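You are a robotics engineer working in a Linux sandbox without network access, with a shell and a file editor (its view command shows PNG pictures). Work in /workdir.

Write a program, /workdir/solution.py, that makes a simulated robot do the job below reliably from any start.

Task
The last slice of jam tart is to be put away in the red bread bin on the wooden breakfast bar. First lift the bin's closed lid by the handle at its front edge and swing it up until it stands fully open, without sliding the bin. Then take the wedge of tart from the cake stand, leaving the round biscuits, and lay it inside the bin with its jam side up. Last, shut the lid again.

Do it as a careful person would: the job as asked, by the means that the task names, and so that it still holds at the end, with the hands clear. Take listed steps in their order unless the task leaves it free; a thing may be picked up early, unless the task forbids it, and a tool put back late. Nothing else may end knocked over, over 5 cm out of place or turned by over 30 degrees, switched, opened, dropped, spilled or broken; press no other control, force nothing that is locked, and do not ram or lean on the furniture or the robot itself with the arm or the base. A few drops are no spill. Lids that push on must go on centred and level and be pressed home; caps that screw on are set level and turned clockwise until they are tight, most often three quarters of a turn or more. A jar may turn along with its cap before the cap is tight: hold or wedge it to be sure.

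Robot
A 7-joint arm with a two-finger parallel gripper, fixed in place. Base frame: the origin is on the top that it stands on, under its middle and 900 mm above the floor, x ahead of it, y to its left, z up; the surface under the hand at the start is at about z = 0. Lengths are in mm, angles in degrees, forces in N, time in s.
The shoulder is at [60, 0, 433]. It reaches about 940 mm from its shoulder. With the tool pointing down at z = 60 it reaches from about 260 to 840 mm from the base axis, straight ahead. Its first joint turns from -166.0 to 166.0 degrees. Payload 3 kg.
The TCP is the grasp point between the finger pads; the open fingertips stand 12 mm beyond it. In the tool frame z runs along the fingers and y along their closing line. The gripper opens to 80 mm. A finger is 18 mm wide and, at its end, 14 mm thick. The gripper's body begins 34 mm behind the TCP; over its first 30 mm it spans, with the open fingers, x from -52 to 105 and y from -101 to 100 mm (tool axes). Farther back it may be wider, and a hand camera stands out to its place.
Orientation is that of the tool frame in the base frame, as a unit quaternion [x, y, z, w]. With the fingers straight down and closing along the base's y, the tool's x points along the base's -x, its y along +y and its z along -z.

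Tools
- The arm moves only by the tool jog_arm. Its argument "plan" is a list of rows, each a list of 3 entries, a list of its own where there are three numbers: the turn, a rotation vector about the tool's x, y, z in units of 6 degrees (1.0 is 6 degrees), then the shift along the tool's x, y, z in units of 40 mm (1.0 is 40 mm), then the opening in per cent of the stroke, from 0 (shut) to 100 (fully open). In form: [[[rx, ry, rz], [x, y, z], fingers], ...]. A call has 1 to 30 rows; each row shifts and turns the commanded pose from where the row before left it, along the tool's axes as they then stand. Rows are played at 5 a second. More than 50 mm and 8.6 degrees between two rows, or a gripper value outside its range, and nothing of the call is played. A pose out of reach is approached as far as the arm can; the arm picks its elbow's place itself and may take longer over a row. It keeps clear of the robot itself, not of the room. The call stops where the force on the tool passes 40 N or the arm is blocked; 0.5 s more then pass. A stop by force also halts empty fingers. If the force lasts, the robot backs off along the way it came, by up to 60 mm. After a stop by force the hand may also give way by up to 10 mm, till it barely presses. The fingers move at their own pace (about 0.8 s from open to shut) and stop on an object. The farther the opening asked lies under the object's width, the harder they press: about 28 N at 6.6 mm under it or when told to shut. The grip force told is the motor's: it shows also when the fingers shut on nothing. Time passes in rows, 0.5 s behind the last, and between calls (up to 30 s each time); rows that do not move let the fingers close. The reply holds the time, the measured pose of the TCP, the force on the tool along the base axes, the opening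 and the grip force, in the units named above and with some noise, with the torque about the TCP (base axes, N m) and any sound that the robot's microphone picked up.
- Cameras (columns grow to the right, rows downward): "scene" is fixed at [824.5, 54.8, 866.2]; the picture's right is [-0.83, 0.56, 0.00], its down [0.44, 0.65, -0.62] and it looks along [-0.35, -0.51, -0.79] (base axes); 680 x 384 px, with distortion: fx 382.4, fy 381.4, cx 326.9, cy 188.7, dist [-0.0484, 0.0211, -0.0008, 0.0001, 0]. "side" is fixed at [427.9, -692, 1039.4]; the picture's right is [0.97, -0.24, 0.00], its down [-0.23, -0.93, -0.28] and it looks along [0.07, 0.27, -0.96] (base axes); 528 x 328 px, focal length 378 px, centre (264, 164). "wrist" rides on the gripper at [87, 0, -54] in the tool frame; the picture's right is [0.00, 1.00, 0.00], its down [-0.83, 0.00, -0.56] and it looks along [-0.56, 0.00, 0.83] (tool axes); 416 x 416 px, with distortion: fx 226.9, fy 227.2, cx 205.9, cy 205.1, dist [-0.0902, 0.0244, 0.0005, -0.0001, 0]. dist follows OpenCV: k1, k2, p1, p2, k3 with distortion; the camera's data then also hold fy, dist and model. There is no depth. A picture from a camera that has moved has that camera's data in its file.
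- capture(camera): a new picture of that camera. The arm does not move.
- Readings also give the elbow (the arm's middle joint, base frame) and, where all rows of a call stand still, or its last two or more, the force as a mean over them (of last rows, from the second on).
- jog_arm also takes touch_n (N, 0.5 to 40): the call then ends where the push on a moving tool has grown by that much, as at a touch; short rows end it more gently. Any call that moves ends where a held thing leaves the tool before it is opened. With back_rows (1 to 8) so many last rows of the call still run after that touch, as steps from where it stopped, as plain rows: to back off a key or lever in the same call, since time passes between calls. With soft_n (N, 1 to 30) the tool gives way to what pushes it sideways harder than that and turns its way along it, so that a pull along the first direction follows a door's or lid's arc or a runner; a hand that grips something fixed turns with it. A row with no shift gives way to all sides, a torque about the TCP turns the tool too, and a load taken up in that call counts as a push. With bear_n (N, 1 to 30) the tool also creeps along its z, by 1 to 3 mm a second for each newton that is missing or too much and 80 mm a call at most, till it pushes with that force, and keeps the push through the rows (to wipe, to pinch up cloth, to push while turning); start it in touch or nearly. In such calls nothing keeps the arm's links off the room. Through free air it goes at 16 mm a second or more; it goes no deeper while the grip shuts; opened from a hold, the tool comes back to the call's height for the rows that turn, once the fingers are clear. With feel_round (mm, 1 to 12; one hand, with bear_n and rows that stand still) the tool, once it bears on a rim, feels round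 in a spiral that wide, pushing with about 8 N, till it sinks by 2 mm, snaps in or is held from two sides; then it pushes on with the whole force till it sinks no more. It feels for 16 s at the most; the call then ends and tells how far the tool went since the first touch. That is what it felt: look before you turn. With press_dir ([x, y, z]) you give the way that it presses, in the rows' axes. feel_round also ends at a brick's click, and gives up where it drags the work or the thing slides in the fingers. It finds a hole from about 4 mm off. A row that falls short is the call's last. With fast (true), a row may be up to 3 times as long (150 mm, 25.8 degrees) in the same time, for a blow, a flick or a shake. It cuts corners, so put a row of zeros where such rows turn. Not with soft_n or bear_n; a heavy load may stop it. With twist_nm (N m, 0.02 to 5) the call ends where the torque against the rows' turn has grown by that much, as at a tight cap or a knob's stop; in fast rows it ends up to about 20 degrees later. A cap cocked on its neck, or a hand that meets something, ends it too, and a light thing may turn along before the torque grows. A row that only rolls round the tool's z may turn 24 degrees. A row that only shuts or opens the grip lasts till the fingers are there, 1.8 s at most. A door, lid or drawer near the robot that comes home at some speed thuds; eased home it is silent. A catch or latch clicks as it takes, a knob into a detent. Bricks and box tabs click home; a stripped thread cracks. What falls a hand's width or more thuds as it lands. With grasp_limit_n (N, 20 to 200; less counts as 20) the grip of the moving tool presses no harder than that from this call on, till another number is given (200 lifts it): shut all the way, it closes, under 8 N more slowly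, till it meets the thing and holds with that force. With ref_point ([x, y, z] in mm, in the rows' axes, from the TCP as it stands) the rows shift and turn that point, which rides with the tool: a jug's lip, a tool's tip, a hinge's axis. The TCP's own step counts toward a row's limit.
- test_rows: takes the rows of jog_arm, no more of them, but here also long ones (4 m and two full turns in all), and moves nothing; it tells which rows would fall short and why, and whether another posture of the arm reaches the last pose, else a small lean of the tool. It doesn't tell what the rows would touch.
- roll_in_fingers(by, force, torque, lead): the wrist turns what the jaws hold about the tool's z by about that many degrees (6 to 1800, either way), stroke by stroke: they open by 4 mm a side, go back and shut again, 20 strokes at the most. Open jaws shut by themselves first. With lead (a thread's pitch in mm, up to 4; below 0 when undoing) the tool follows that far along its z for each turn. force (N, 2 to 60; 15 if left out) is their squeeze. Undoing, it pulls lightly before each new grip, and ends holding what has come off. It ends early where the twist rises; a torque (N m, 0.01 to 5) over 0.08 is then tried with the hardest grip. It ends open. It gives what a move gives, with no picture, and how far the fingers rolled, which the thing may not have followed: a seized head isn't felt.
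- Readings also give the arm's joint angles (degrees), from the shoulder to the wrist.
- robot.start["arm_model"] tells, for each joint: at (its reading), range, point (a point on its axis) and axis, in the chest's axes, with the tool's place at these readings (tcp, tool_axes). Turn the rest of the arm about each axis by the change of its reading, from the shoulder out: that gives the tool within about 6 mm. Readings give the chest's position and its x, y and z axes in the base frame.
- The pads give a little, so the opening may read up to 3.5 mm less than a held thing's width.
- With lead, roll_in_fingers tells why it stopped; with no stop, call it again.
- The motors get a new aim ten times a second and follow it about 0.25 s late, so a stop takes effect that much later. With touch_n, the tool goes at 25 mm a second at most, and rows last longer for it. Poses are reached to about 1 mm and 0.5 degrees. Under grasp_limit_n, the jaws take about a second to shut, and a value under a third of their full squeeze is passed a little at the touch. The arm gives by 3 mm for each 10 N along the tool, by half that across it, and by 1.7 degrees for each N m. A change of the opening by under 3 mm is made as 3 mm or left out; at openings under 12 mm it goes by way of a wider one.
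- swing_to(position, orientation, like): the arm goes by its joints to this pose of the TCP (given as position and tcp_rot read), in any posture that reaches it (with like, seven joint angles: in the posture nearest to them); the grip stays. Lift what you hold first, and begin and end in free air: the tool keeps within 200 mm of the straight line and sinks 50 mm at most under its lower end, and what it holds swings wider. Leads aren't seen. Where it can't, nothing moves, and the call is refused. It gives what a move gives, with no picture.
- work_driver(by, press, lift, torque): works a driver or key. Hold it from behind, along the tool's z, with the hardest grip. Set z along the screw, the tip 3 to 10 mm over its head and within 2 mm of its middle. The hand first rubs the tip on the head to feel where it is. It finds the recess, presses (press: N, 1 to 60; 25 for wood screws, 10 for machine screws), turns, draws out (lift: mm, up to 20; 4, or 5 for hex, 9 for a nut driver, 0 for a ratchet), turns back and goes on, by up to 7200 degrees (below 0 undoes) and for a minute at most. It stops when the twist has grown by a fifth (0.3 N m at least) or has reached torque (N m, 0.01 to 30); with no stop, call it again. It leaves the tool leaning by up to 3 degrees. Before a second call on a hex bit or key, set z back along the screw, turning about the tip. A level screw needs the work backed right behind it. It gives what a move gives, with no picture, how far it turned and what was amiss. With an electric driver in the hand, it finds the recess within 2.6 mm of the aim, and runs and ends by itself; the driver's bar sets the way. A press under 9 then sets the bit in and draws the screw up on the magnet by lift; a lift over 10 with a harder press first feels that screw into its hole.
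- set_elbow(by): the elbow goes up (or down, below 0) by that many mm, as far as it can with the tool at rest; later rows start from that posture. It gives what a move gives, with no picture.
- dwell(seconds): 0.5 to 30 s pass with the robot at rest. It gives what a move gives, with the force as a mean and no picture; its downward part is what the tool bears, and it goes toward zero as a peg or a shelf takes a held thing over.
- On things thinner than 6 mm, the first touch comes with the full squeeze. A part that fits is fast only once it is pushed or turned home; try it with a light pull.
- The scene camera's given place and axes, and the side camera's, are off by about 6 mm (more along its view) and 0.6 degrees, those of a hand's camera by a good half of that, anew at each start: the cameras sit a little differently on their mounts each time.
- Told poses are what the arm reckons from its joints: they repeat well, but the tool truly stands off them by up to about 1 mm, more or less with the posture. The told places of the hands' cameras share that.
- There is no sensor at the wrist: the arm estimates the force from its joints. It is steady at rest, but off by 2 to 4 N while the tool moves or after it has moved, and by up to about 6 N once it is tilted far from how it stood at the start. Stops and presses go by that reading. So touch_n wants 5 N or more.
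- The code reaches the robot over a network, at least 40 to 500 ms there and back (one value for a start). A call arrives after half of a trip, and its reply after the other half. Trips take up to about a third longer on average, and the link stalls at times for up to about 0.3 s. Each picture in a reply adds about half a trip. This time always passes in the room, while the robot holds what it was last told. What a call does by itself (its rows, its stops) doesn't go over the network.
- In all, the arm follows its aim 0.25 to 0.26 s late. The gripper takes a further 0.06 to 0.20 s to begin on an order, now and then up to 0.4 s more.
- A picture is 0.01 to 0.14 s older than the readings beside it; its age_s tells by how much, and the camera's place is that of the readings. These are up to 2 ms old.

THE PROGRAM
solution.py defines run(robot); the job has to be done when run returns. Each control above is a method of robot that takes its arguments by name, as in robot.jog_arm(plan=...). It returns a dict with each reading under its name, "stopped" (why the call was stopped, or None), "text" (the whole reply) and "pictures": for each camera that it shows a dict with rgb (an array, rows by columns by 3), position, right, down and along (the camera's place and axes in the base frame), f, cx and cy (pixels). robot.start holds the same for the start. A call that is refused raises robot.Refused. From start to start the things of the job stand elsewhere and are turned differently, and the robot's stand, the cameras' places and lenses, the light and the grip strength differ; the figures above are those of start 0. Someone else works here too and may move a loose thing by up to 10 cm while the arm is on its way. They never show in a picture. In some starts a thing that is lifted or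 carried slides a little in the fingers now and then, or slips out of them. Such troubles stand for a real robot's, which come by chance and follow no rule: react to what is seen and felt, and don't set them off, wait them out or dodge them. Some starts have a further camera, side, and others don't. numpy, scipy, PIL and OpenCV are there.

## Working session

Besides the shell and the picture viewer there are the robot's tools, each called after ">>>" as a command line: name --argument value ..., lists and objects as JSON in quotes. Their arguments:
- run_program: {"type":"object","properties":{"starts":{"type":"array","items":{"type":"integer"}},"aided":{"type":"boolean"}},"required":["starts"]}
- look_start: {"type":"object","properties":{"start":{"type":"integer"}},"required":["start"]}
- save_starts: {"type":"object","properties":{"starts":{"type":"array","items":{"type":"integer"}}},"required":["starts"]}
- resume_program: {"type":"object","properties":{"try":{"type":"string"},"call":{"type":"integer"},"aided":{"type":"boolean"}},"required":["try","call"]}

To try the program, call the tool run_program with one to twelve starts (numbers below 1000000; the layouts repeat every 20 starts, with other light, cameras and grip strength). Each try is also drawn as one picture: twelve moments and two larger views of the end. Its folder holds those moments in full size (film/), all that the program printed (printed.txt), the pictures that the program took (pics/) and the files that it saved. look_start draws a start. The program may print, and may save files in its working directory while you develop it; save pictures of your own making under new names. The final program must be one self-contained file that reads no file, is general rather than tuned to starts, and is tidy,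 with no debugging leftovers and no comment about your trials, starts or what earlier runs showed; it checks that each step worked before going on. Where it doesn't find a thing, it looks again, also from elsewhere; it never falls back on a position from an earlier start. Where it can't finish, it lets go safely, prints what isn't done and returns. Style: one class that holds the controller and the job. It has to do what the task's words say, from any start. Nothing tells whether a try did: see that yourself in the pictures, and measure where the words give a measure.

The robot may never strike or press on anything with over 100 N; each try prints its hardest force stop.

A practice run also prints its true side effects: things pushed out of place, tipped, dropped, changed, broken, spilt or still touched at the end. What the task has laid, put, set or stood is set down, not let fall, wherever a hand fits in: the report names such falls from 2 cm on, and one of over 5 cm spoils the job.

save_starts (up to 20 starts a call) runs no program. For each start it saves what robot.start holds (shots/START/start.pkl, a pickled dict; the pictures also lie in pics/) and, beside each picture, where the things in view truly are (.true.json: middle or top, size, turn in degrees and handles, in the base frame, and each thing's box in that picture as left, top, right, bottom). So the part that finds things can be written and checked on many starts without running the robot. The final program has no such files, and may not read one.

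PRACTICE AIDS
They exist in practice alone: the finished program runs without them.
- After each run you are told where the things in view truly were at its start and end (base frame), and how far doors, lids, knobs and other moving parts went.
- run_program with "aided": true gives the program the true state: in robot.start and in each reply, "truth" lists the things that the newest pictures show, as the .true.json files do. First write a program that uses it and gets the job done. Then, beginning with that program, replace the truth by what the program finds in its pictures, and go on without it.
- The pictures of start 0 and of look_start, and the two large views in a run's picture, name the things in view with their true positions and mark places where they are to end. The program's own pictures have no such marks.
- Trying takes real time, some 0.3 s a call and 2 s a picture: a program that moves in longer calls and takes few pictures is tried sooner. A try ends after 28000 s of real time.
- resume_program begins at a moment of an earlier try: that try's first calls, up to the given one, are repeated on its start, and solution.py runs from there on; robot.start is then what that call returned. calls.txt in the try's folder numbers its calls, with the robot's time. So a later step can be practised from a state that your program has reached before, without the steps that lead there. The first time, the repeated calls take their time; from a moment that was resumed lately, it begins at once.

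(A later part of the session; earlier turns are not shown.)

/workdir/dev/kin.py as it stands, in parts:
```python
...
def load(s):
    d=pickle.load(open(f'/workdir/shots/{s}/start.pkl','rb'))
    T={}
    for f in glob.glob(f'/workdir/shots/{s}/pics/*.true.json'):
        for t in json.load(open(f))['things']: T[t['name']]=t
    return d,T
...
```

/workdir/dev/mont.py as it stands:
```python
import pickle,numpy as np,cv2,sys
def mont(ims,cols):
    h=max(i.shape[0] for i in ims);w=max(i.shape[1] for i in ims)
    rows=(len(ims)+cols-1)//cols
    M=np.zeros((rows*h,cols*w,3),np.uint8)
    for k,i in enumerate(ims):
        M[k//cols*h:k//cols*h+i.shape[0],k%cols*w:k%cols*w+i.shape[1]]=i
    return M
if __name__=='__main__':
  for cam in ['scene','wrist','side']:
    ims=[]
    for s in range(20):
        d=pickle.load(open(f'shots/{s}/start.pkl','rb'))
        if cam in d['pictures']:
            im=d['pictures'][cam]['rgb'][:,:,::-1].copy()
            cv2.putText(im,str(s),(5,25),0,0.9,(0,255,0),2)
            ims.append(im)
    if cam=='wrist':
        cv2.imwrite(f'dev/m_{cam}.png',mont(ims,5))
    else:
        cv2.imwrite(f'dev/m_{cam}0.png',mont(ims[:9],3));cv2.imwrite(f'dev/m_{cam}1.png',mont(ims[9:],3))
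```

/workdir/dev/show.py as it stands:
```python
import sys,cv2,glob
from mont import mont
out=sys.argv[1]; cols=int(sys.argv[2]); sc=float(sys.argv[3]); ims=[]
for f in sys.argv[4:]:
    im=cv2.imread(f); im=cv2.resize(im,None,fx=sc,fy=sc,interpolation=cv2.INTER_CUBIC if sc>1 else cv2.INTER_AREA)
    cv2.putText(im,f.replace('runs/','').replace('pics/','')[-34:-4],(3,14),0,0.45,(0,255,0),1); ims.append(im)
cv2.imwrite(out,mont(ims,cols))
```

```bash
cd /workdir && ls && ls dev runs && cat dev/head.py dev/kin.py dev/exp12.py
```

```text
dev
pics
runs
shots
solution.py
start0
dev:
a.png
crop.py
exp12.py
gaphead.py
head.py
kin.py
m_scene0.png
m_scene1.png
m_side0.png
m_side1.png
m_wrist.png
mont.py
show.py
summ.py

runs:
002_start0
003_start0
004_start0
005_start0
006_start0
007_start0
008_start0
009_start0
010_start0
011_start0
012_start11
012_start111
012_start31
012_start51
012_start71
012_start91
013_start71
import numpy as np, pickle, json
from scipy.spatial.transform import Rotation as Rot, Slerp
np.set_printoptions(precision=1,suppress=True,linewidth=200)
Z=np.array([0,0,1.])
class J:
    def __init__(s,r):
        s.r=r; s.last=r.start; s.grip=100; s.sync(); s.n=0
    def sync(s):
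        s.p=np.array(s.last['position'],float); s.R=Rot.from_quat(s.last['tcp_rot']).as_matrix()
    def rows(s,poses,grip,step=40,turn=7):
        rows=[];p,R=s.p,s.R
        for p1,R1 in poses:
            rv=Rot.from_matrix(R.T@R1).as_rotvec()
            n=max(1,int(np.ceil(max(np.linalg.norm(p1-p)/step,np.degrees(np.linalg.norm(rv))/turn))))
            dp=(p1-p)/n
            for i in range(n):
                rows.append([list(np.degrees(rv/n)/6),list(R.T@dp/40),grip]); R=R@Rot.from_rotvec(rv/n).as_matrix()
            p=p1
        return rows
    def go(s,poses,grip=None,step=40,turn=7,tag='',**kw):
        if grip is not None: s.grip=grip
        rows=s.rows(poses,s.grip,step,turn)
        for i in range(0,len(rows),30):
            s.last=s.r.jog_arm(plan=rows[i:i+30],**kw)
            if s.last['stopped']: break
        s.sync(); l=s.last
        print(tag,'err',s.p-poses[-1][0],np.degrees(Rot.from_matrix(s.R.T@poses[-1][1]).as_rotvec()),'F',l['ft_force'],'gap',l['finger_gap'],l['finger_force'],'q',l['joint angles'],l['stopped'],list(l.get('pictures',{})),l['clock'])
    def cap(s,c):
        r=s.r.capture(camera=c); pickle.dump(r,open(f'cap{s.n}_{c}.pkl','wb')); s.n+=1; return r
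def frame(z,x):
    z=z/np.linalg.norm(z); x=x-z*(x@z); x/=np.linalg.norm(x); return np.c_[x,np.cross(z,x),z]
import pickle,json,glob,numpy as np
from scipy.spatial.transform import Rotation as Rot
def load(s):
    d=pickle.load(open(f'/workdir/shots/{s}/start.pkl','rb'))
    T={}
    for f in glob.glob(f'/workdir/shots/{s}/pics/*.true.json'):
        for t in json.load(open(f))['things']: T[t['name']]=t
    return d,T
class Arm:
    def __init__(s,start):
        m=start['arm_model']; c=np.array(start['chest position'])
        s.at=np.radians(m['at']); s.lim=np.radians(m['range'])
        s.pt=np.array(m['point'])+c; s.ax=np.array(m['axis']); s.ax/=np.linalg.norm(s.ax,axis=1)[:,None]
        s.p0=np.array(m['tcp'])+c; s.R0=np.array(m['tool_axes']).T
    def fk(s,q):
        R=np.eye(3);t=np.zeros(3);P=[];A=[]
        for i in range(7):
            P.append(R@s.pt[i]+t);A.append(R@s.ax[i])
            Ri=Rot.from_rotvec(s.ax[i]*(q[i]-s.at[i])).as_matrix()
            t=t+R@(s.pt[i]-Ri@s.pt[i]);R=R@Ri
        return R@s.p0+t,R@s.R0,np.array(P),np.array(A)
if __name__=='__main__':
    np.set_printoptions(precision=2,suppress=True)
    for s in (0,1,6):
        d,T=load(s);a=Arm(d)
        p,R,P,A=a.fk(np.zeros(7));print(p,R,P,A,sep='\n')
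    for s in range(20):
        d,T=load(s);print(s,d['joint angles'],d['chest position'])
import numpy as np, pickle, json
from scipy.spatial.transform import Rotation as Rot, Slerp
np.set_printoptions(precision=1,suppress=True,linewidth=200)
Z=np.array([0,0,1.])
class J:
    def __init__(s,r):
        s.r=r; s.last=r.start; s.grip=100; s.sync(); s.n=0
    def sync(s):
        s.p=np.array(s.last['position'],float); s.R=Rot.from_quat(s.last['tcp_rot']).as_matrix()
    def rows(s,poses,grip,step=40,turn=7):
        rows=[];p,R=s.p,s.R
        for p1,R1 in poses:
            rv=Rot.from_matrix(R.T@R1).as_rotvec()
            n=max(1,int(np.ceil(max(np.linalg.norm(p1-p)/step,np.degrees(np.linalg.norm(rv))/turn))))
            dp=(p1-p)/n
            for i in range(n):
                rows.append([list(np.degrees(rv/n)/6),list(R.T@dp/40),grip]); R=R@Rot.from_rotvec(rv/n).as_matrix()
            p=p1
        return rows
    def go(s,poses,grip=None,step=40,turn=7,tag='',**kw):
        if grip is not None: s.grip=grip
        rows=s.rows(poses,s.grip,step,turn)
        for i in range(0,len(rows),30):
            s.last=s.r.jog_arm(plan=rows[i:i+30],**kw)
            if s.last['stopped']: break
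        s.sync(); l=s.last
        print(tag,'err',s.p-poses[-1][0],np.degrees(Rot.from_matrix(s.R.T@poses[-1][1]).as_rotvec()),'F',l['ft_force'],'gap',l['finger_gap'],l['finger_force'],'q',l['joint angles'],l['stopped'],list(l.get('pictures',{})),l['clock'])
    def cap(s,c):
        r=s.r.capture(camera=c); pickle.dump(r,open(f'cap{s.n}_{c}.pkl','wb')); s.n+=1; return r
def frame(z,x):
    z=z/np.linalg.norm(z); x=x-z*(x@z); x/=np.linalg.norm(x); return np.c_[x,np.cross(z,x),z]
def run(robot):
    import io,contextlib
    j=J(robot)
    def go(*a,**k):
        with contextlib.redirect_stdout(io.StringIO()): j.go(*a,**k)
    def f(l): return f"{l['finger_gap']}/{l['finger_force']}{'!' if l['stopped'] else ''}"
    def tart(l): return [t for t in l['truth'] if t['name'].startswith('jam')][0]
    def tt(l):
        R=Rot.from_quat(l['tcp_rot']).as_matrix(); t=tart(l)
        return f"{R.T@(np.array(t['centre'])-l['position'])} tilt {t['tilt']}"
    def g(o,n=1,sh=(0,0,0)):
        j.last=robot.jog_arm(plan=[[[0,0,0],[x/40 for x in sh],o/0.8]]*n); j.sync(); return f(j.last)
    def d(t=0.5): j.last=robot.dwell(seconds=t); return f(j.last)
    rng=np.random.default_rng(int(robot.start['pictures']['wrist']['f']*10+robot.start['pictures']['wrist']['cx']*1000))
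    off=6; s=rng.choice([3.5,4.25,5,5.75])
    t=tart(robot.start); c=np.array(t['centre']); y=np.radians(t['yaw']); a=np.array([np.cos(y),np.sin(y),0])
    R=frame(-Z,-a); go([(c+Z*250,R)]); go([(c+Z*120,R)],grip=52/0.8)
    j.last=dict(j.last,truth=robot.capture(camera='wrist')['truth'])
    t=tart(j.last); c=np.array(t['centre']); y=np.radians(t['yaw']); a=np.array([np.cos(y),np.sin(y),0]); R=frame(-Z,-a)
    p=c+a*off; p[2]=113
    go([(p+Z*30,R)]); go([(p,R)],step=10); 
    W=46.5+0.536*(off-11.5); o=W-s
    print(f'off {off} s {s} W {W:.1f} o {o:.1f}',tt(j.last)); print(g(o),d(),d(),d())
    for i in range(4):
        r=g(o,2,(0,0,-2)); print('  ',r,tt(j.last),end=';')
    print(d(3),tt(j.last))
    if j.last['finger_force']>0.5: g(o,4,(0,0,3.5))
    g(52); g(52,3,(0,0,-25))
```

View /workdir/start0/pics/000_scene.png

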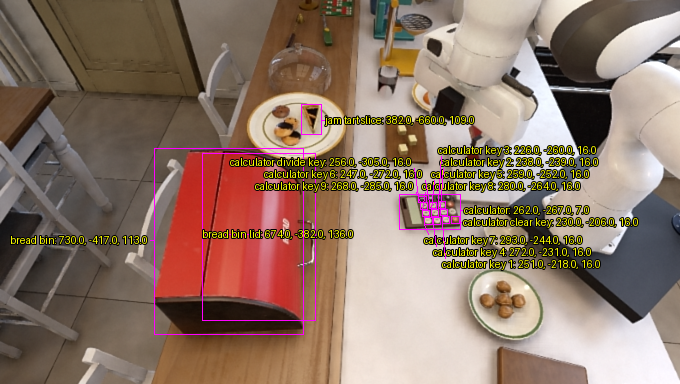

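```bash
cd /workdir && cat dev/summ.py && python3 dev/summ.py | head -80 && cat shots/0/pics/000_scene.true.json | python3 -c "
import json,sys
d=json.load(sys.stdin)
for t in d['things']:
    if 'calc' not in t['name']: print(t)
print([k for k in d])"
```

```text
import pickle,json,glob,sys,numpy as np
for s in range(20):
    d=pickle.load(open(f'shots/{s}/start.pkl','rb'))
    T={}
    for f in glob.glob(f'shots/{s}/pics/*.true.json'):
        for t in json.load(open(f))['things']: T[t['name']]=t
    print(s,'tcp',d['position'],d['tcp_rot'],list(d['pictures']),'scene',d['pictures']['scene']['position'], d['pictures']['scene']['rgb'].shape, d['pictures']['wrist']['rgb'].shape)
    for n in ['bread bin','bread bin lid','jam tart slice']:
        t=T.get(n)
        if t: print('    ',{k:v for k,v in t.items() if k not in('box','moves')})
    print('    others',[n for n in T if not n.startswith(('bread','jam','calculator '))])
0 tcp [383.5, -205.6, 434.2] [0.0, 1.0, -0.001, 0.0] ['scene', 'wrist', 'side'] scene [824.5  54.8 866.2] (384, 680, 3) (416, 416, 3)
     {'name': 'bread bin', 'centre': [730.0, -417.0, 113.0], 'size': [380.0, 262.0, 185.0], 'yaw': -122.0, 'tilt': 0, 'foot_top_z': [20.0, 205.0]}
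     {'name': 'bread bin lid', 'centre': [674.0, -382.0, 136.0], 'handles': [[597.0, -335.0, 73.0]], 'axis': [0.53, 0.85, 0.0], 'pivot': [768.0, -441.0, 30.0], 'now': -0.0, 'shut_open': [0.0, 78.0]}
     {'name': 'jam tart slice', 'centre': [382.0, -660.0, 109.0], 'size': [108.0, 57.0, 17.0], 'yaw': -117.0, 'tilt': 0, 'foot_top_z': [100.0, 117.0]}
    others ['grater presser', 'calculator']
1 tcp [135.2, 353.5, 386.2] [-0.001, 1.0, -0.001, 0.0] ['scene', 'wrist', 'side'] scene [877.7 -89.  979. ] (384, 680, 3) (416, 416, 3)
     {'name': 'bread bin', 'centre': [546.0, 576.0, 113.0], 'size': [380.0, 262.0, 185.0], 'yaw': -46.0, 'tilt': 0, 'foot_top_z': [20.0, 205.0]}
     {'name': 'bread bin lid', 'centre': [499.0, 530.0, 136.0], 'handles': [[434.0, 467.0, 73.0]], 'axis': [-0.7, 0.71, 0.0], 'pivot': [578.0, 607.0, 30.0], 'now': -0.0, 'shut_open': [0.0, 78.0]}
     {'name': 'jam tart slice', 'centre': [854.0, 146.0, 109.0], 'size': [108.0, 57.0, 17.0], 'yaw': -35.0, 'tilt': 0, 'foot_top_z': [100.0, 117.0]}
    others ['nutcracker lever', 'walnut', 'lever nutcracker', 'nut dish']
2 tcp [-50.7, 428.0, 470.0] [0.0, 1.0, 0.0, 0.0] ['scene', 'wrist', 'side'] scene [677.1 498.8 961.6] (384, 680, 3) (416, 416, 3)
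     {'name': 'bread bin', 'centre': [85.0, 810.0, 113.0], 'size': [380.0, 262.0, 185.0], 'yaw': 3.0, 'tilt': 0, 'foot_top_z': [20.0, 205.0]}
     {'name': 'bread bin lid', 'centre': [88.0, 744.0, 136.0], 'handles': [[93.0, 653.0, 73.0]], 'axis': [-1.0, -0.05, 0.0], 'pivot': [82.0, 854.0, 30.0], 'now': -0.0, 'shut_open': [0.0, 78.0]}
     {'name': 'jam tart slice', 'centre': [512.0, 713.0, 109.0], 'size': [108.0, 57.0, 17.0], 'yaw': 5.0, 'tilt': 0, 'foot_top_z': [100.0, 117.0]}
    others ['nutcracker lever']
3 tcp [303.9, 290.2, 401.7] [-0.001, 1.0, 0.0, 0.0] ['scene', 'wrist', 'side'] scene [ 662.6 -257.1  662.3] (384, 680, 3) (416, 416, 3)
     {'name': 'bread bin', 'centre': [409.0, 665.0, 113.0], 'size': [380.0, 262.0, 185.0], 'yaw': -35.0, 'tilt': 0, 'foot_top_z': [20.0, 205.0]}
     {'name': 'bread bin lid', 'centre': [371.0, 611.0, 136.0], 'handles': [[318.0, 537.0, 73.0]], 'axis': [-0.81, 0.58, 0.0], 'pivot': [435.0, 701.0, 30.0], 'now': -0.0, 'shut_open': [0.0, 78.0]}
     {'name': 'jam tart slice', 'centre': [706.0, 292.0, 109.0], 'size': [108.0, 57.0, 17.0], 'yaw': -34.0, 'tilt': 0, 'foot_top_z': [100.0, 117.0]}
    others ['walnut', 'calculator']
4 tcp [461.3, 136.0, 437.3] [0.0, 1.0, 0.0, 0.0] ['scene', 'wrist', 'side'] scene [ 345.8  443.1 1098. ] (384, 680, 3) (416, 416, 3)
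     {'name': 'bread bin', 'centre': [463.0, 663.0, 113.0], 'size': [380.0, 262.0, 185.0], 'yaw': -44.0, 'tilt': 0, 'foot_top_z': [20.0, 205.0]}
     {'name': 'bread bin lid', 'centre': [417.0, 615.0, 136.0], 'handles': [[355.0, 550.0, 73.0]], 'axis': [-0.72, 0.69, 0.0], 'pivot': [494.0, 695.0, 30.0], 'now': -0.0, 'shut_open': [0.0, 78.0]}
     {'name': 'jam tart slice', 'centre': [733.0, 279.0, 109.0], 'size': [108.0, 57.0, 17.0], 'yaw': -32.0, 'tilt': 0, 'foot_top_z': [100.0, 117.0]}
    others ['grater presser', 'grater crank']
5 tcp [466.4, 134.4, 397.3] [-0.002, 1.0, 0.001, 0.001] ['scene', 'wrist', 'side'] scene [-170.6  523.2  897.5] (384, 680, 3) (416, 416, 3)
     {'name': 'bread bin', 'centre': [396.0, 700.0, 113.0], 'size': [380.0, 262.0, 185.0], 'yaw': -47.0, 'tilt': 0, 'foot_top_z': [20.0, 205.0]}
     {'name': 'bread bin lid', 'centre': [348.0, 655.0, 136.0], 'handles': [[282.0, 593.0, 73.0]], 'axis': [-0.68, 0.73, 0.0], 'pivot': [428.0, 730.0, 30.0], 'now': -0.0, 'shut_open': [0.0, 78.0]}
     {'name': 'jam tart slice', 'centre': [710.0, 272.0, 109.0], 'size': [108.0, 57.0, 17.0], 'yaw': -35.0, 'tilt': 0, 'foot_top_z': [100.0, 117.0]}
    others ['grater presser', 'calculator']
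6 tcp [453.7, -171.9, 379.5] [-0.001, 1.0, 0.0, 0.0] ['scene', 'wrist', 'side'] scene [-418.3 -395.6  787.7] (384, 680, 3) (416, 416, 3)
     {'name': 'bread bin', 'centre': [342.0, -210.0, 113.0], 'size': [380.0, 262.0, 185.0], 'yaw': -85.0, 'tilt': 0, 'foot_top_z': [20.0, 205.0]}
     {'name': 'bread bin lid', 'centre': [275.0, -216.0, 136.0], 'handles': [[185.0, -223.0, 73.0]], 'axis': [-0.08, 1.0, 0.0], 'pivot': [385.0, -207.0, 30.0], 'now': -0.0, 'shut_open': [0.0, 78.0]}
     {'name': 'jam tart slice', 'centre': [288.0, -676.0, 109.0], 'size': [108.0, 57.0, 17.0], 'yaw': -73.0, 'tilt': 0, 'foot_top_z': [100.0, 117.0]}
    others []
7 tcp [416.1, 249.4, 375.0] [-0.001, 1.0, 0.0, 0.0] ['scene', 'wrist', 'side'] scene [-296.9  700.5  664.4] (384, 680, 3) (416, 416, 3)
     {'name': 'bread bin', 'centre': [411.0, 724.0, 113.0], 'size': [380.0, 262.0, 185.0], 'yaw': -46.0, 'tilt': 0, 'foot_top_z': [20.0, 205.0]}
     {'name': 'bread bin lid', 'centre': [363.0, 678.0, 136.0], 'handles': [[298.0, 615.0, 73.0]], 'axis': [-0.69, 0.72, 0.0], 'pivot': [443.0, 754.0, 30.0], 'now': -0.0, 'shut_open': [0.0, 78.0]}
     {'name': 'jam tart slice', 'centre': [666.0, 330.0, 109.0], 'size': [108.0, 57.0, 17.0], 'yaw': -34.0, 'tilt': 0, 'foot_top_z': [100.0, 117.0]}
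    others ['calculator', 'dipped biscuit']
8 tcp [397.3, 318.7, 380.1] [0.0, 1.0, 0.001, 0.001] ['scene', 'wrist', 'side'] scene [576.9 842.7 946.2] (384, 680, 3) (416, 416, 3)
     {'name': 'bread bin', 'centre': [521.0, 555.0, 113.0], 'size': [380.0, 262.0, 185.0], 'yaw': -53.0, 'tilt': 0, 'foot_top_z': [20.0, 205.0]}
     {'name': 'bread bin lid', 'centre': [468.0, 515.0, 136.0], 'handles': [[395.0, 461.0, 73.0]], 'axis': [-0.6, 0.8, 0.0], 'pivot': [556.0, 581.0, 30.0], 'now': -0.0, 'shut_open': [0.0, 78.0]}
     {'name': 'jam tart slice', 'centre': [760.0, 150.0, 109.0], 'size': [108.0, 57.0, 17.0], 'yaw': 131.0, 'tilt': 0, 'foot_top_z': [100.0, 117.0]}
    others ['walnut']
9 tcp [444.5, 195.4, 375.7] [0.003, 1.0, 0.002, 0.0] ['scene', 'wrist', 'side'] scene [-300.8  519.4  702.7] (384, 680, 3) (416, 416, 3)
     {'name': 'bread bin', 'centre': [395.0, 673.0, 113.0], 'size': [380.0, 262.0, 185.0], 'yaw': -43.0, 'tilt': 0, 'foot_top_z': [20.0, 205.0]}
     {'name': 'bread bin lid', 'centre': [350.0, 624.0, 136.0], 'handles': [[289.0, 558.0, 73.0]], 'axis': [-0.73, 0.68, 0.0], 'pivot': [425.0, 705.0, 30.0], 'now': -0.0, 'shut_open': [0.0, 78.0]}
     {'name': 'jam tart slice', 'centre': [674.0, 341.0, 109.0], 'size': [108.0, 57.0, 17.0], 'yaw': -33.0, 'tilt': 0, 'foot_top_z': [100.0, 117.0]}
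    others ['grater presser', 'calculator']
10 tcp [-111.3, 472.2, 449.4] [0.0, 1.0, 0.0, 0.0] ['scene', 'wrist', 'side'] scene [-366.4  713.4  833.3] (384, 680, 3) (416, 416, 3)
     {'name': 'bread bin', 'centre': [358.0, 761.0, 113.0], 'size': [380.0, 262.0, 185.0], 'yaw': -43.0, 'tilt': 0, 'foot_top_z': [20.0, 205.0]}
     {'name': 'bread bin lid', 'centre': [313.0, 712.0, 136.0], 'handles': [[251.0, 646.0, 73.0]], 'axis': [-0.73, 0.68, 0.0], 'pivot': [388.0, 793.0, 30.0], 'now': -0.0, 'shut_open': [0.0, 78.0]}
     {'name': 'jam tart slice', 'centre': [632.0, 380.0, 109.0], 'size': [108.0, 57.0, 17.0], 'yaw': -31.0, 'tilt': 0, 'foot_top_z': [100.0, 117.0]}
    others ['nutcracker lever', 'lever nutcracker']
11 tcp [442.8, -77.8, 445.7] [0.001, 1.0, 0.001, 0.001] ['scene', 'wrist', 'side'] scene [ -98.3 -754.4  816.1] (384, 680, 3) (416, 416, 3)
     {'name': 'bread bin', 'centre': [414.0, -134.0, 113.0], 'size': [380.0, 262.0, 185.0], 'yaw': -91.0, 'tilt': 0, 'foot_top_z': [20.0, 205.0]}
     {'name': 'bread bin lid', 'centre': [347.0, -133.0, 136.0], 'handles': [[257.0, -131.0, 73.0]], 'axis': [0.02, 1.0, 0.0], 'pivot': [458.0, -135.0, 30.0], 'now': -0.0, 'shut_open': [0.0, 78.0]}
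     {'name': 'jam tart slice', 'centre': [291.0, -569.0, 109.0], 'size': [108.0, 57.0, 17.0], 'yaw': -74.0, 'tilt': 0, 'foot_top_z': [100.0, 117.0]}
    others []
12 tcp [411.8, -360.0, 368.9] [0.0, 1.0, 0.0, 0.0] ['scene', 'wrist', 'side'] scene [656.5 178.3 780.9] (384, 680, 3) (416, 416, 3)
     {'name': 'bread bin', 'centre': [767.0, -476.0, 113.0], 'size': [380.0, 262.0, 185.0], 'yaw': -138.0, 'tilt': 0, 'foot_top_z': [20.0, 205.0]}
     {'name': 'bread bin lid', 'centre': [722.0, -427.0, 136.0], 'handles': [[661.0, -360.0, 73.0]], 'axis': [0.74, 0.67, 0.0], 'pivot': [796.0, -508.0, 30.0], 'now': -0.0, 'shut_open': [0.0, 78.0]}
     {'name': 'jam tart slice', 'centre': [366.0, -719.0, 109.0], 'size': [108.0, 57.0, 17.0], 'yaw': -126.0, 'tilt': 0, 'foot_top_z': [100.0, 117.0]}
    others ['calculator']
13 tcp [-30.7, -446.7, 448.9] [0.0, 1.0, 0.0, 0.0] ['scene', 'wrist', 'side'] scene [  -9.7 -910.9  895.9] (384, 680, 3) (416, 416, 3)
     {'name': 'bread bin', 'centre': [345.0, -301.0, 113.0], 'size': [380.0, 262.0, 185.0], 'yaw': -95.0, 'tilt': 0, 'foot_top_z': [20.0, 205.0]}
     {'name': 'bread bin lid', 'centre': [278.0, -295.0, 136.0], 'handles': [[188.0, -286.0, 73.0]], 'axis': [0.09, 1.0, 0.0], 'pivot': [388.0, -305.0, 30.0], 'now': -0.0, 'shut_open': [0.0, 78.0]}
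     {'name': 'jam tart slice', 'centre': [226.0, -711.0, 109.0], 'size': [108.0, 57.0, 17.0], 'yaw': -78.0, 'tilt': 0, 'foot_top_z': [100.0, 117.0]}
    others ['grater presser', 'grater crank']
14 tcp [473.1, 107.5, 437.0] [-0.001, 1.0, 0.0, 0.0] ['scene', 'wrist', 'side'] scene [ 57.7 491.7 917.7] (384, 680, 3) (416, 416, 3)
     {'name': 'bread bin', 'centre': [531.0, 572.0, 113.0], 'size': [380.0, 262.0, 185.0], 'yaw': -49.0, 'tilt': 0, 'foot_top_z': [20.0, 205.0]}
     {'name': 'bread bin lid', 'centre': [481.0, 529.0, 136.0], 'handles': [[412.0, 470.0, 73.0]], 'axis': [-0.65, 0.76, 0.0], 'pivot': [565.0, 601.0, 30.0], 'now': -0.0, 'shut_open': [0.0, 78.0]}
     {'name': 'jam tart slice', 'centre': [768.0, 245.0, 109.0], 'size': [108.0, 57.0, 17.0], 'yaw': -30.0, 'tilt': 0, 'foot_top_z': [100.0, 117.0]}
    others ['grater presser', 'grater crank', 'hard cheese piece']
15 tcp [399.4, 88.2, 472.4] [0.001, 1.0, 0.0, 0.0] ['scene', 'wrist', 'side'] scene [-226.6  625.8  805.2] (384, 680, 3) (416, 416, 3)
     {'name': 'bread bin', 'centre': [433.0, 667.0, 113.0], 'size': [380.0, 262.0, 185.0], 'yaw': -46.0, 'tilt': 0, 'foot_top_z': [20.0, 205.0]}
     {'name': 'bread bin lid', 'centre': [385.0, 621.0, 136.0], 'handles': [[320.0, 558.0, 73.0]], 'axis': [-0.69, 0.72, 0.0], 'pivot': [465.0, 697.0, 30.0], 'now': -0.0, 'shut_open': [0.0, 78.0]}
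     {'name': 'jam tart slice', 'centre': [681.0, 292.0, 109.0], 'size': [108.0, 57.0, 17.0], 'yaw': -36.0, 'tilt': 0, 'foot_top_z': [100.0, 117.0]}
    others ['grater presser', 'grater crank']
{'name': 'bread bin lid', 'centre': [674.0, -382.0, 136.0], 'handles': [[597.0, -335.0, 73.0]], 'moves': 'turns', 'axis': [0.53, 0.85, 0.0], 'pivot': [768.0, -441.0, 30.0], 'now': -0.0, 'shut_open': [0.0, 78.0], 'box': [202, 153, 315, 320]}
{'name': 'jam tart slice', 'centre': [382.0, -660.0, 109.0], 'size': [108.0, 57.0, 17.0], 'yaw': -117.0, 'tilt': 0, 'foot_top_z': [100.0, 117.0], 'box': [301, 104, 321, 134]}
{'name': 'bread bin', 'centre': [730.0, -417.0, 113.0], 'size': [380.0, 262.0, 185.0], 'yaw': -122.0, 'tilt': 0, 'foot_top_z': [20.0, 205.0], 'box': [154, 148, 303, 334]}
{'name': 'grater presser', 'centre': [25.0, -313.0, 196.0], 'handles': [[-20.0, -277.0, 203.0]], 'moves': 'turns', 'axis': [0.63, 0.78, 0.0], 'pivot': [49.0, -333.0, 203.0], 'now': -0.0, 'shut_open': [0.0, 120.0]}
['time_s', 'things']
```

View /workdir/dev/m_scene0.png

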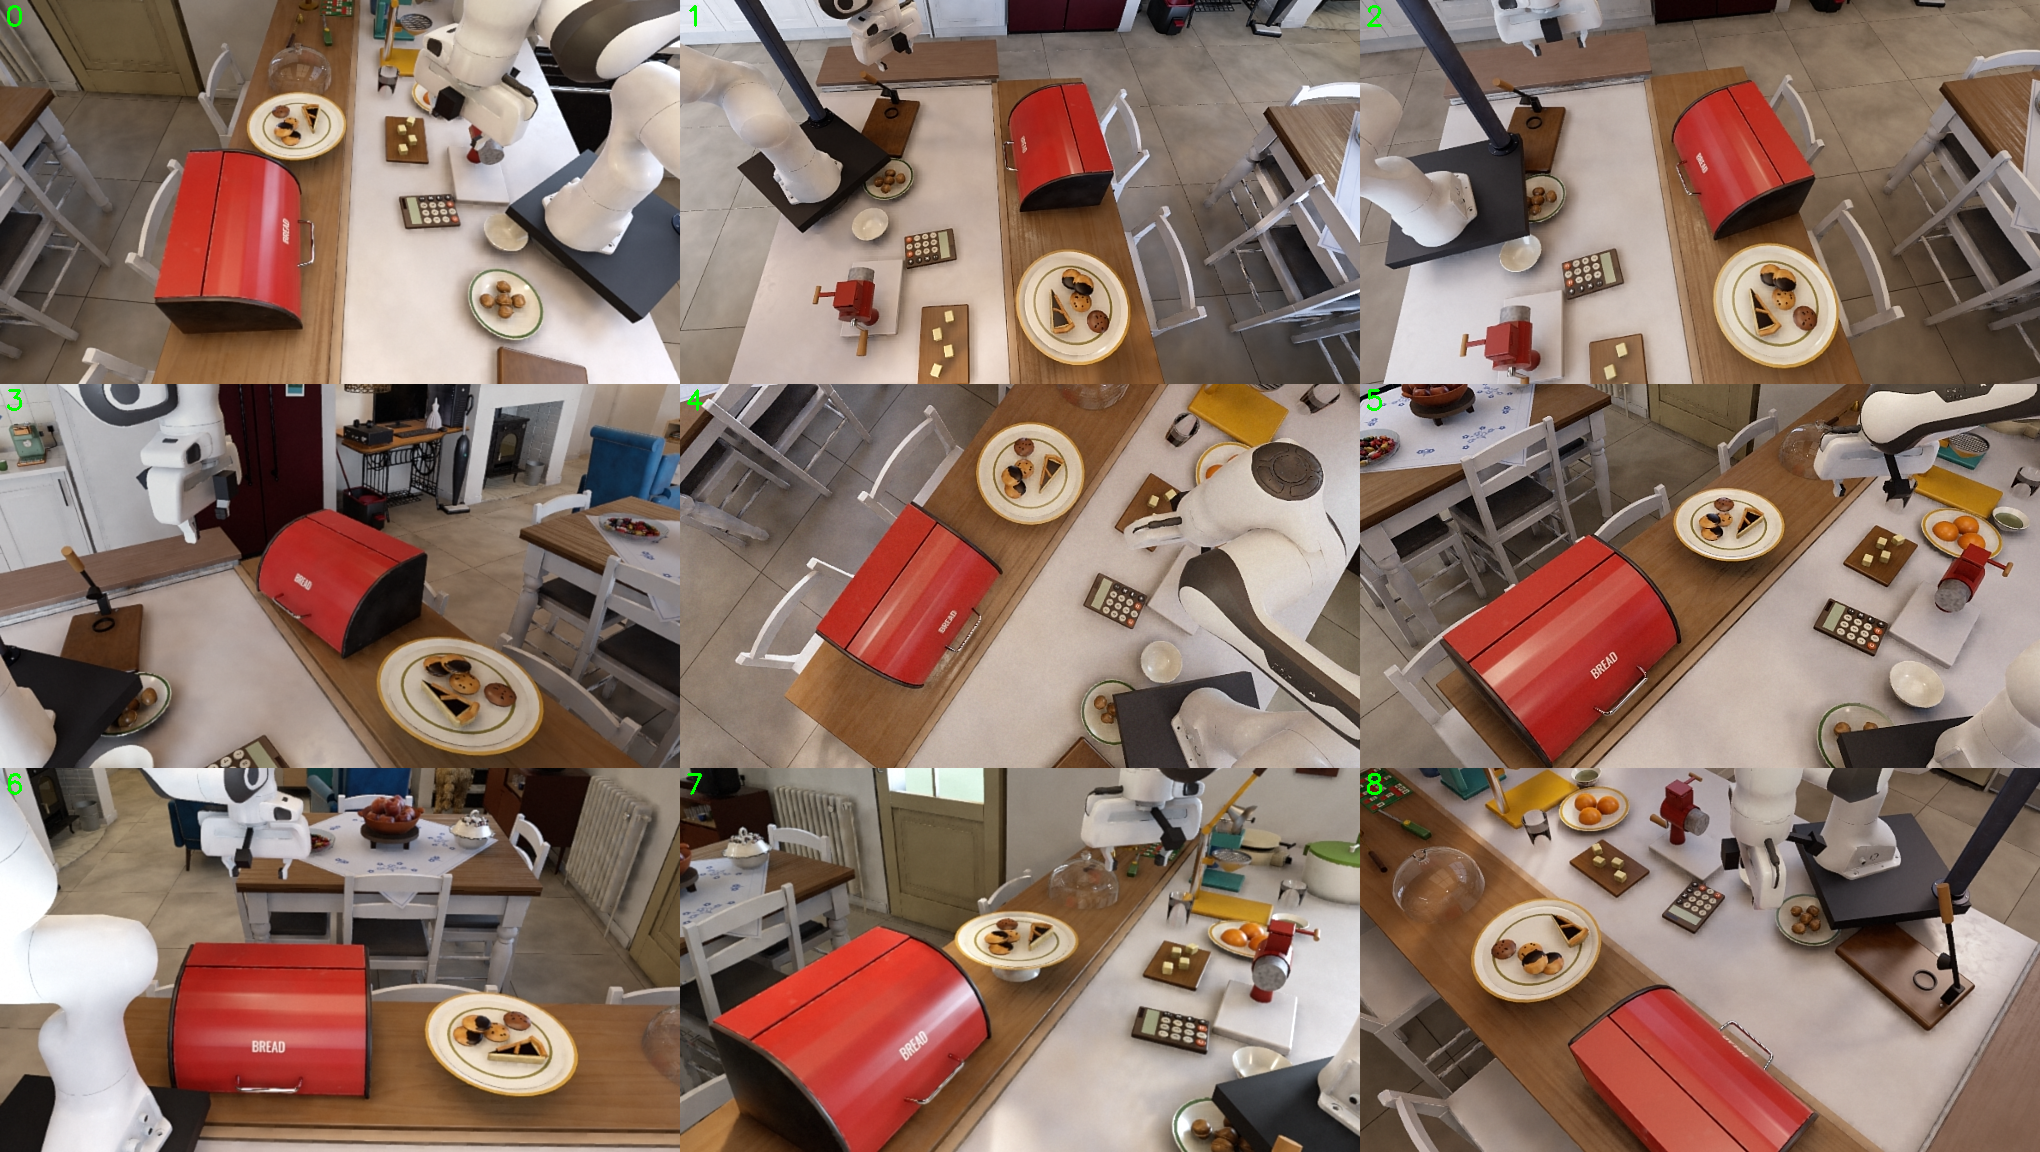

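View /workdir/dev/m_scene1.png

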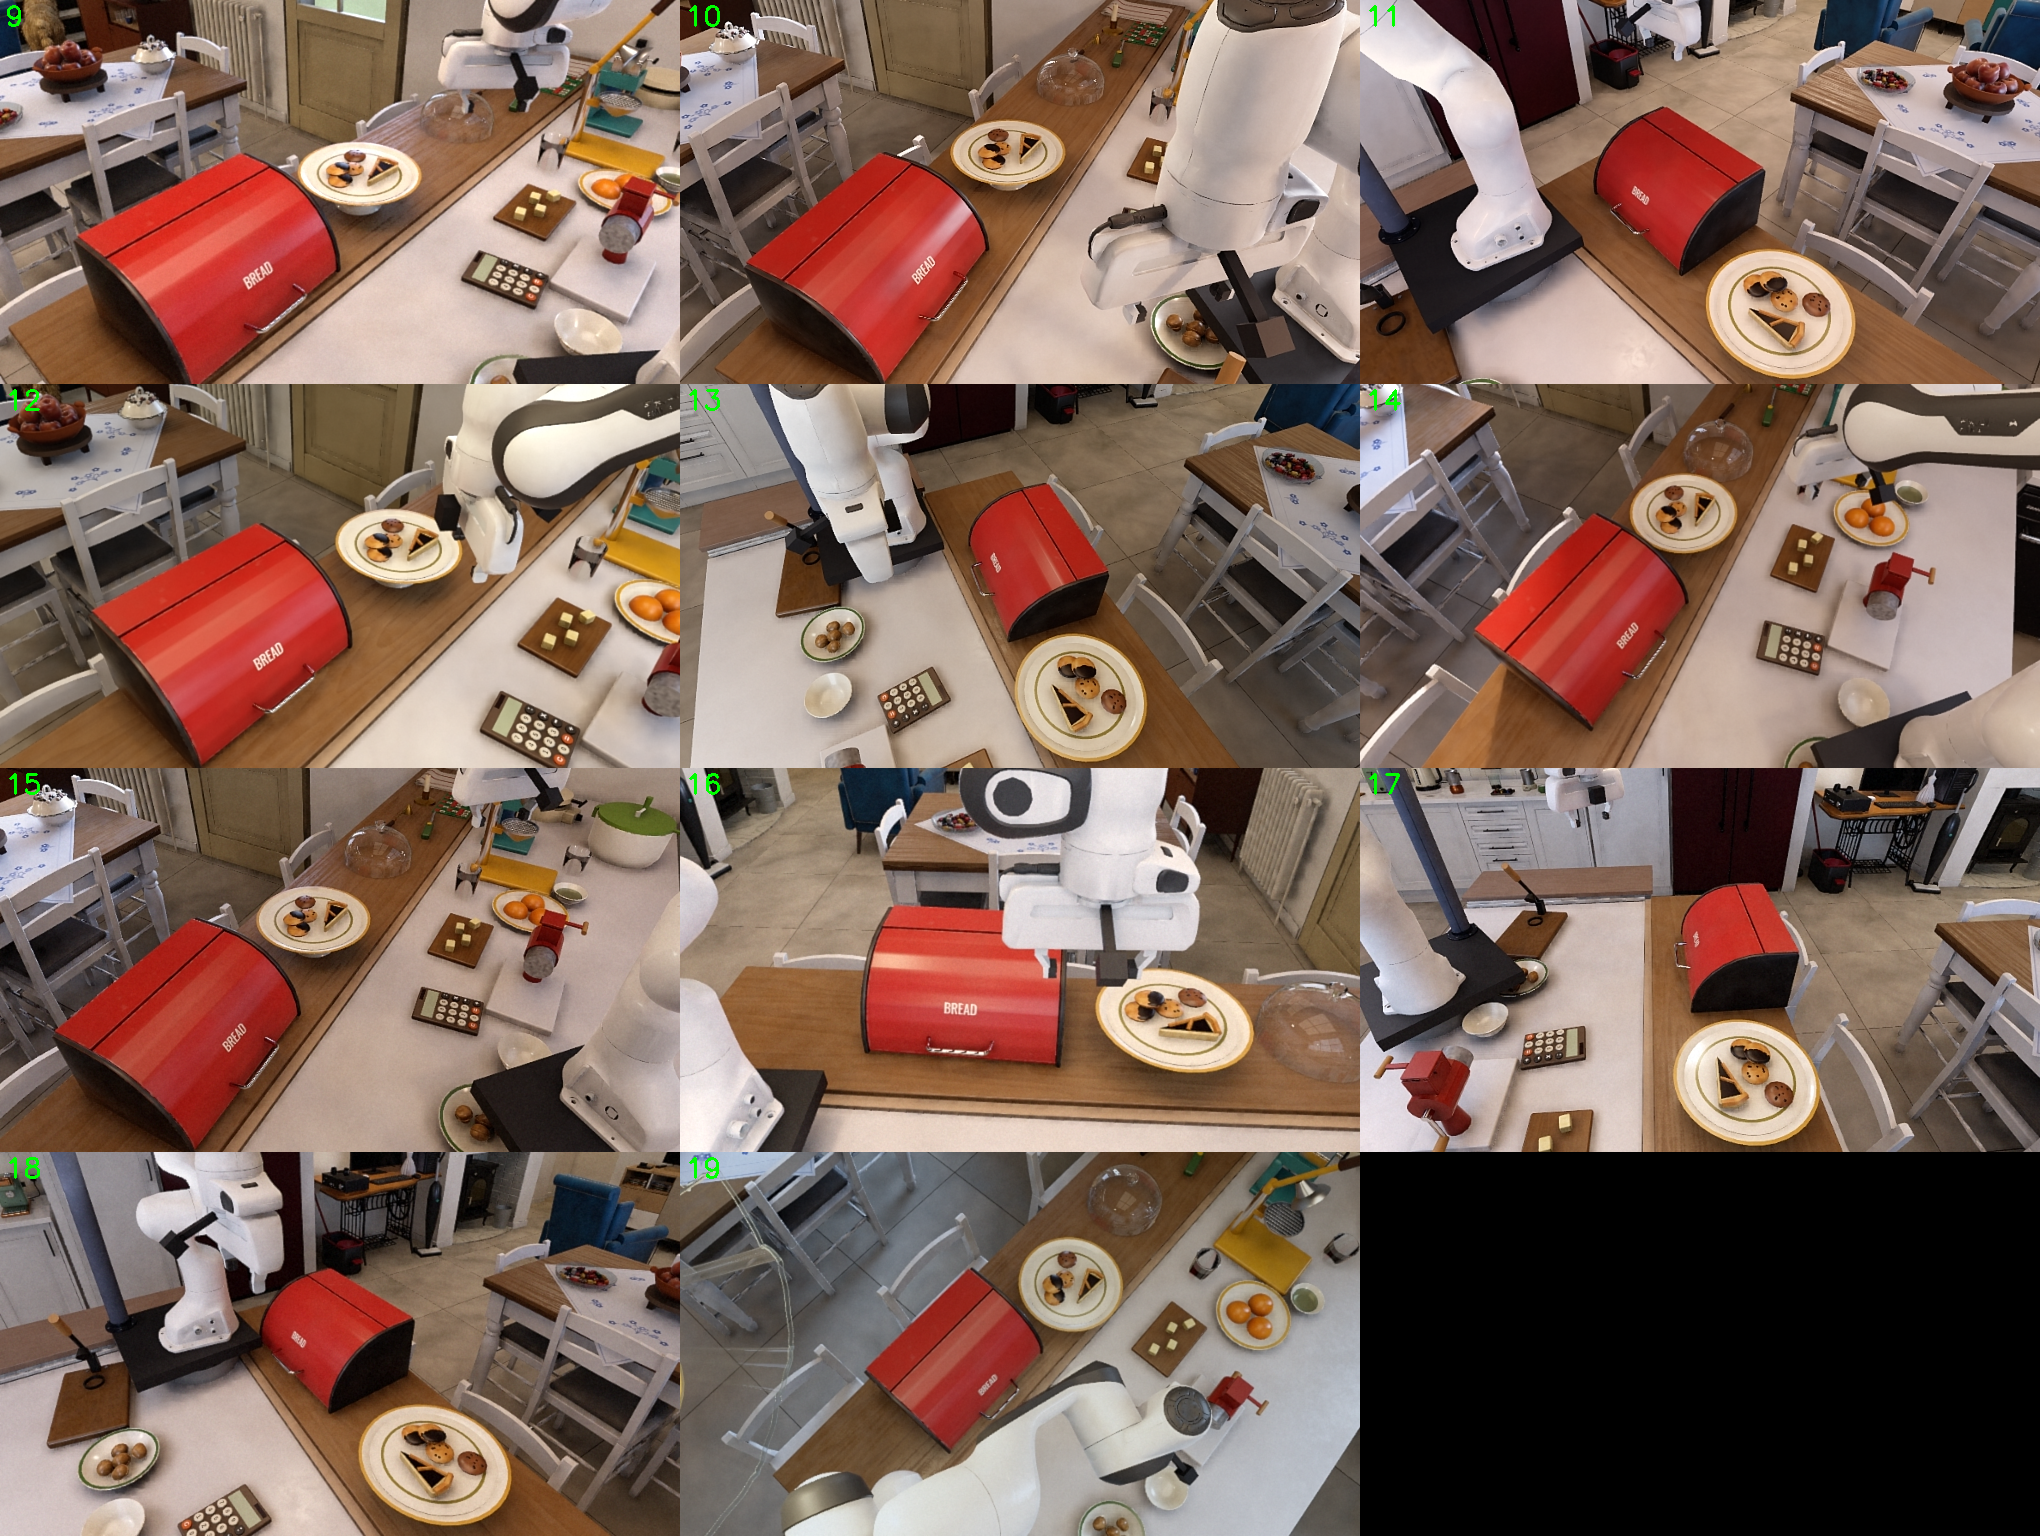

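```bash
cd /workdir && ls runs/002_start0/pics/*.png | tr '\n' ' ' && python3 dev/show.py dev/a.png 4 1 runs/002_start0/pics/002_wrist.png runs/002_start0/pics/004_wrist.png runs/002_start0/pics/008_wrist.png runs/002_start0/pics/016_wrist.png runs/002_start0/pics/045_wrist.png runs/002_start0/pics/049_wrist.png runs/003_start0/pics/009_wrist.png runs/003_start0/pics/014_wrist.png
```

```text
runs/002_start0/pics/000_scene.png runs/002_start0/pics/000_side.png runs/002_start0/pics/000_wrist.png runs/002_start0/pics/002_wrist.png runs/002_start0/pics/004_wrist.png runs/002_start0/pics/008_wrist.png runs/002_start0/pics/011_wrist.png runs/002_start0/pics/016_wrist.png runs/002_start0/pics/018_wrist.png runs/002_start0/pics/020_wrist.png runs/002_start0/pics/021_side.png runs/002_start0/pics/039_wrist.png runs/002_start0/pics/040_scene.png runs/002_start0/pics/045_wrist.png runs/002_start0/pics/046_scene.png runs/002_start0/pics/047_side.png runs/002_start0/pics/049_wrist.png 
```

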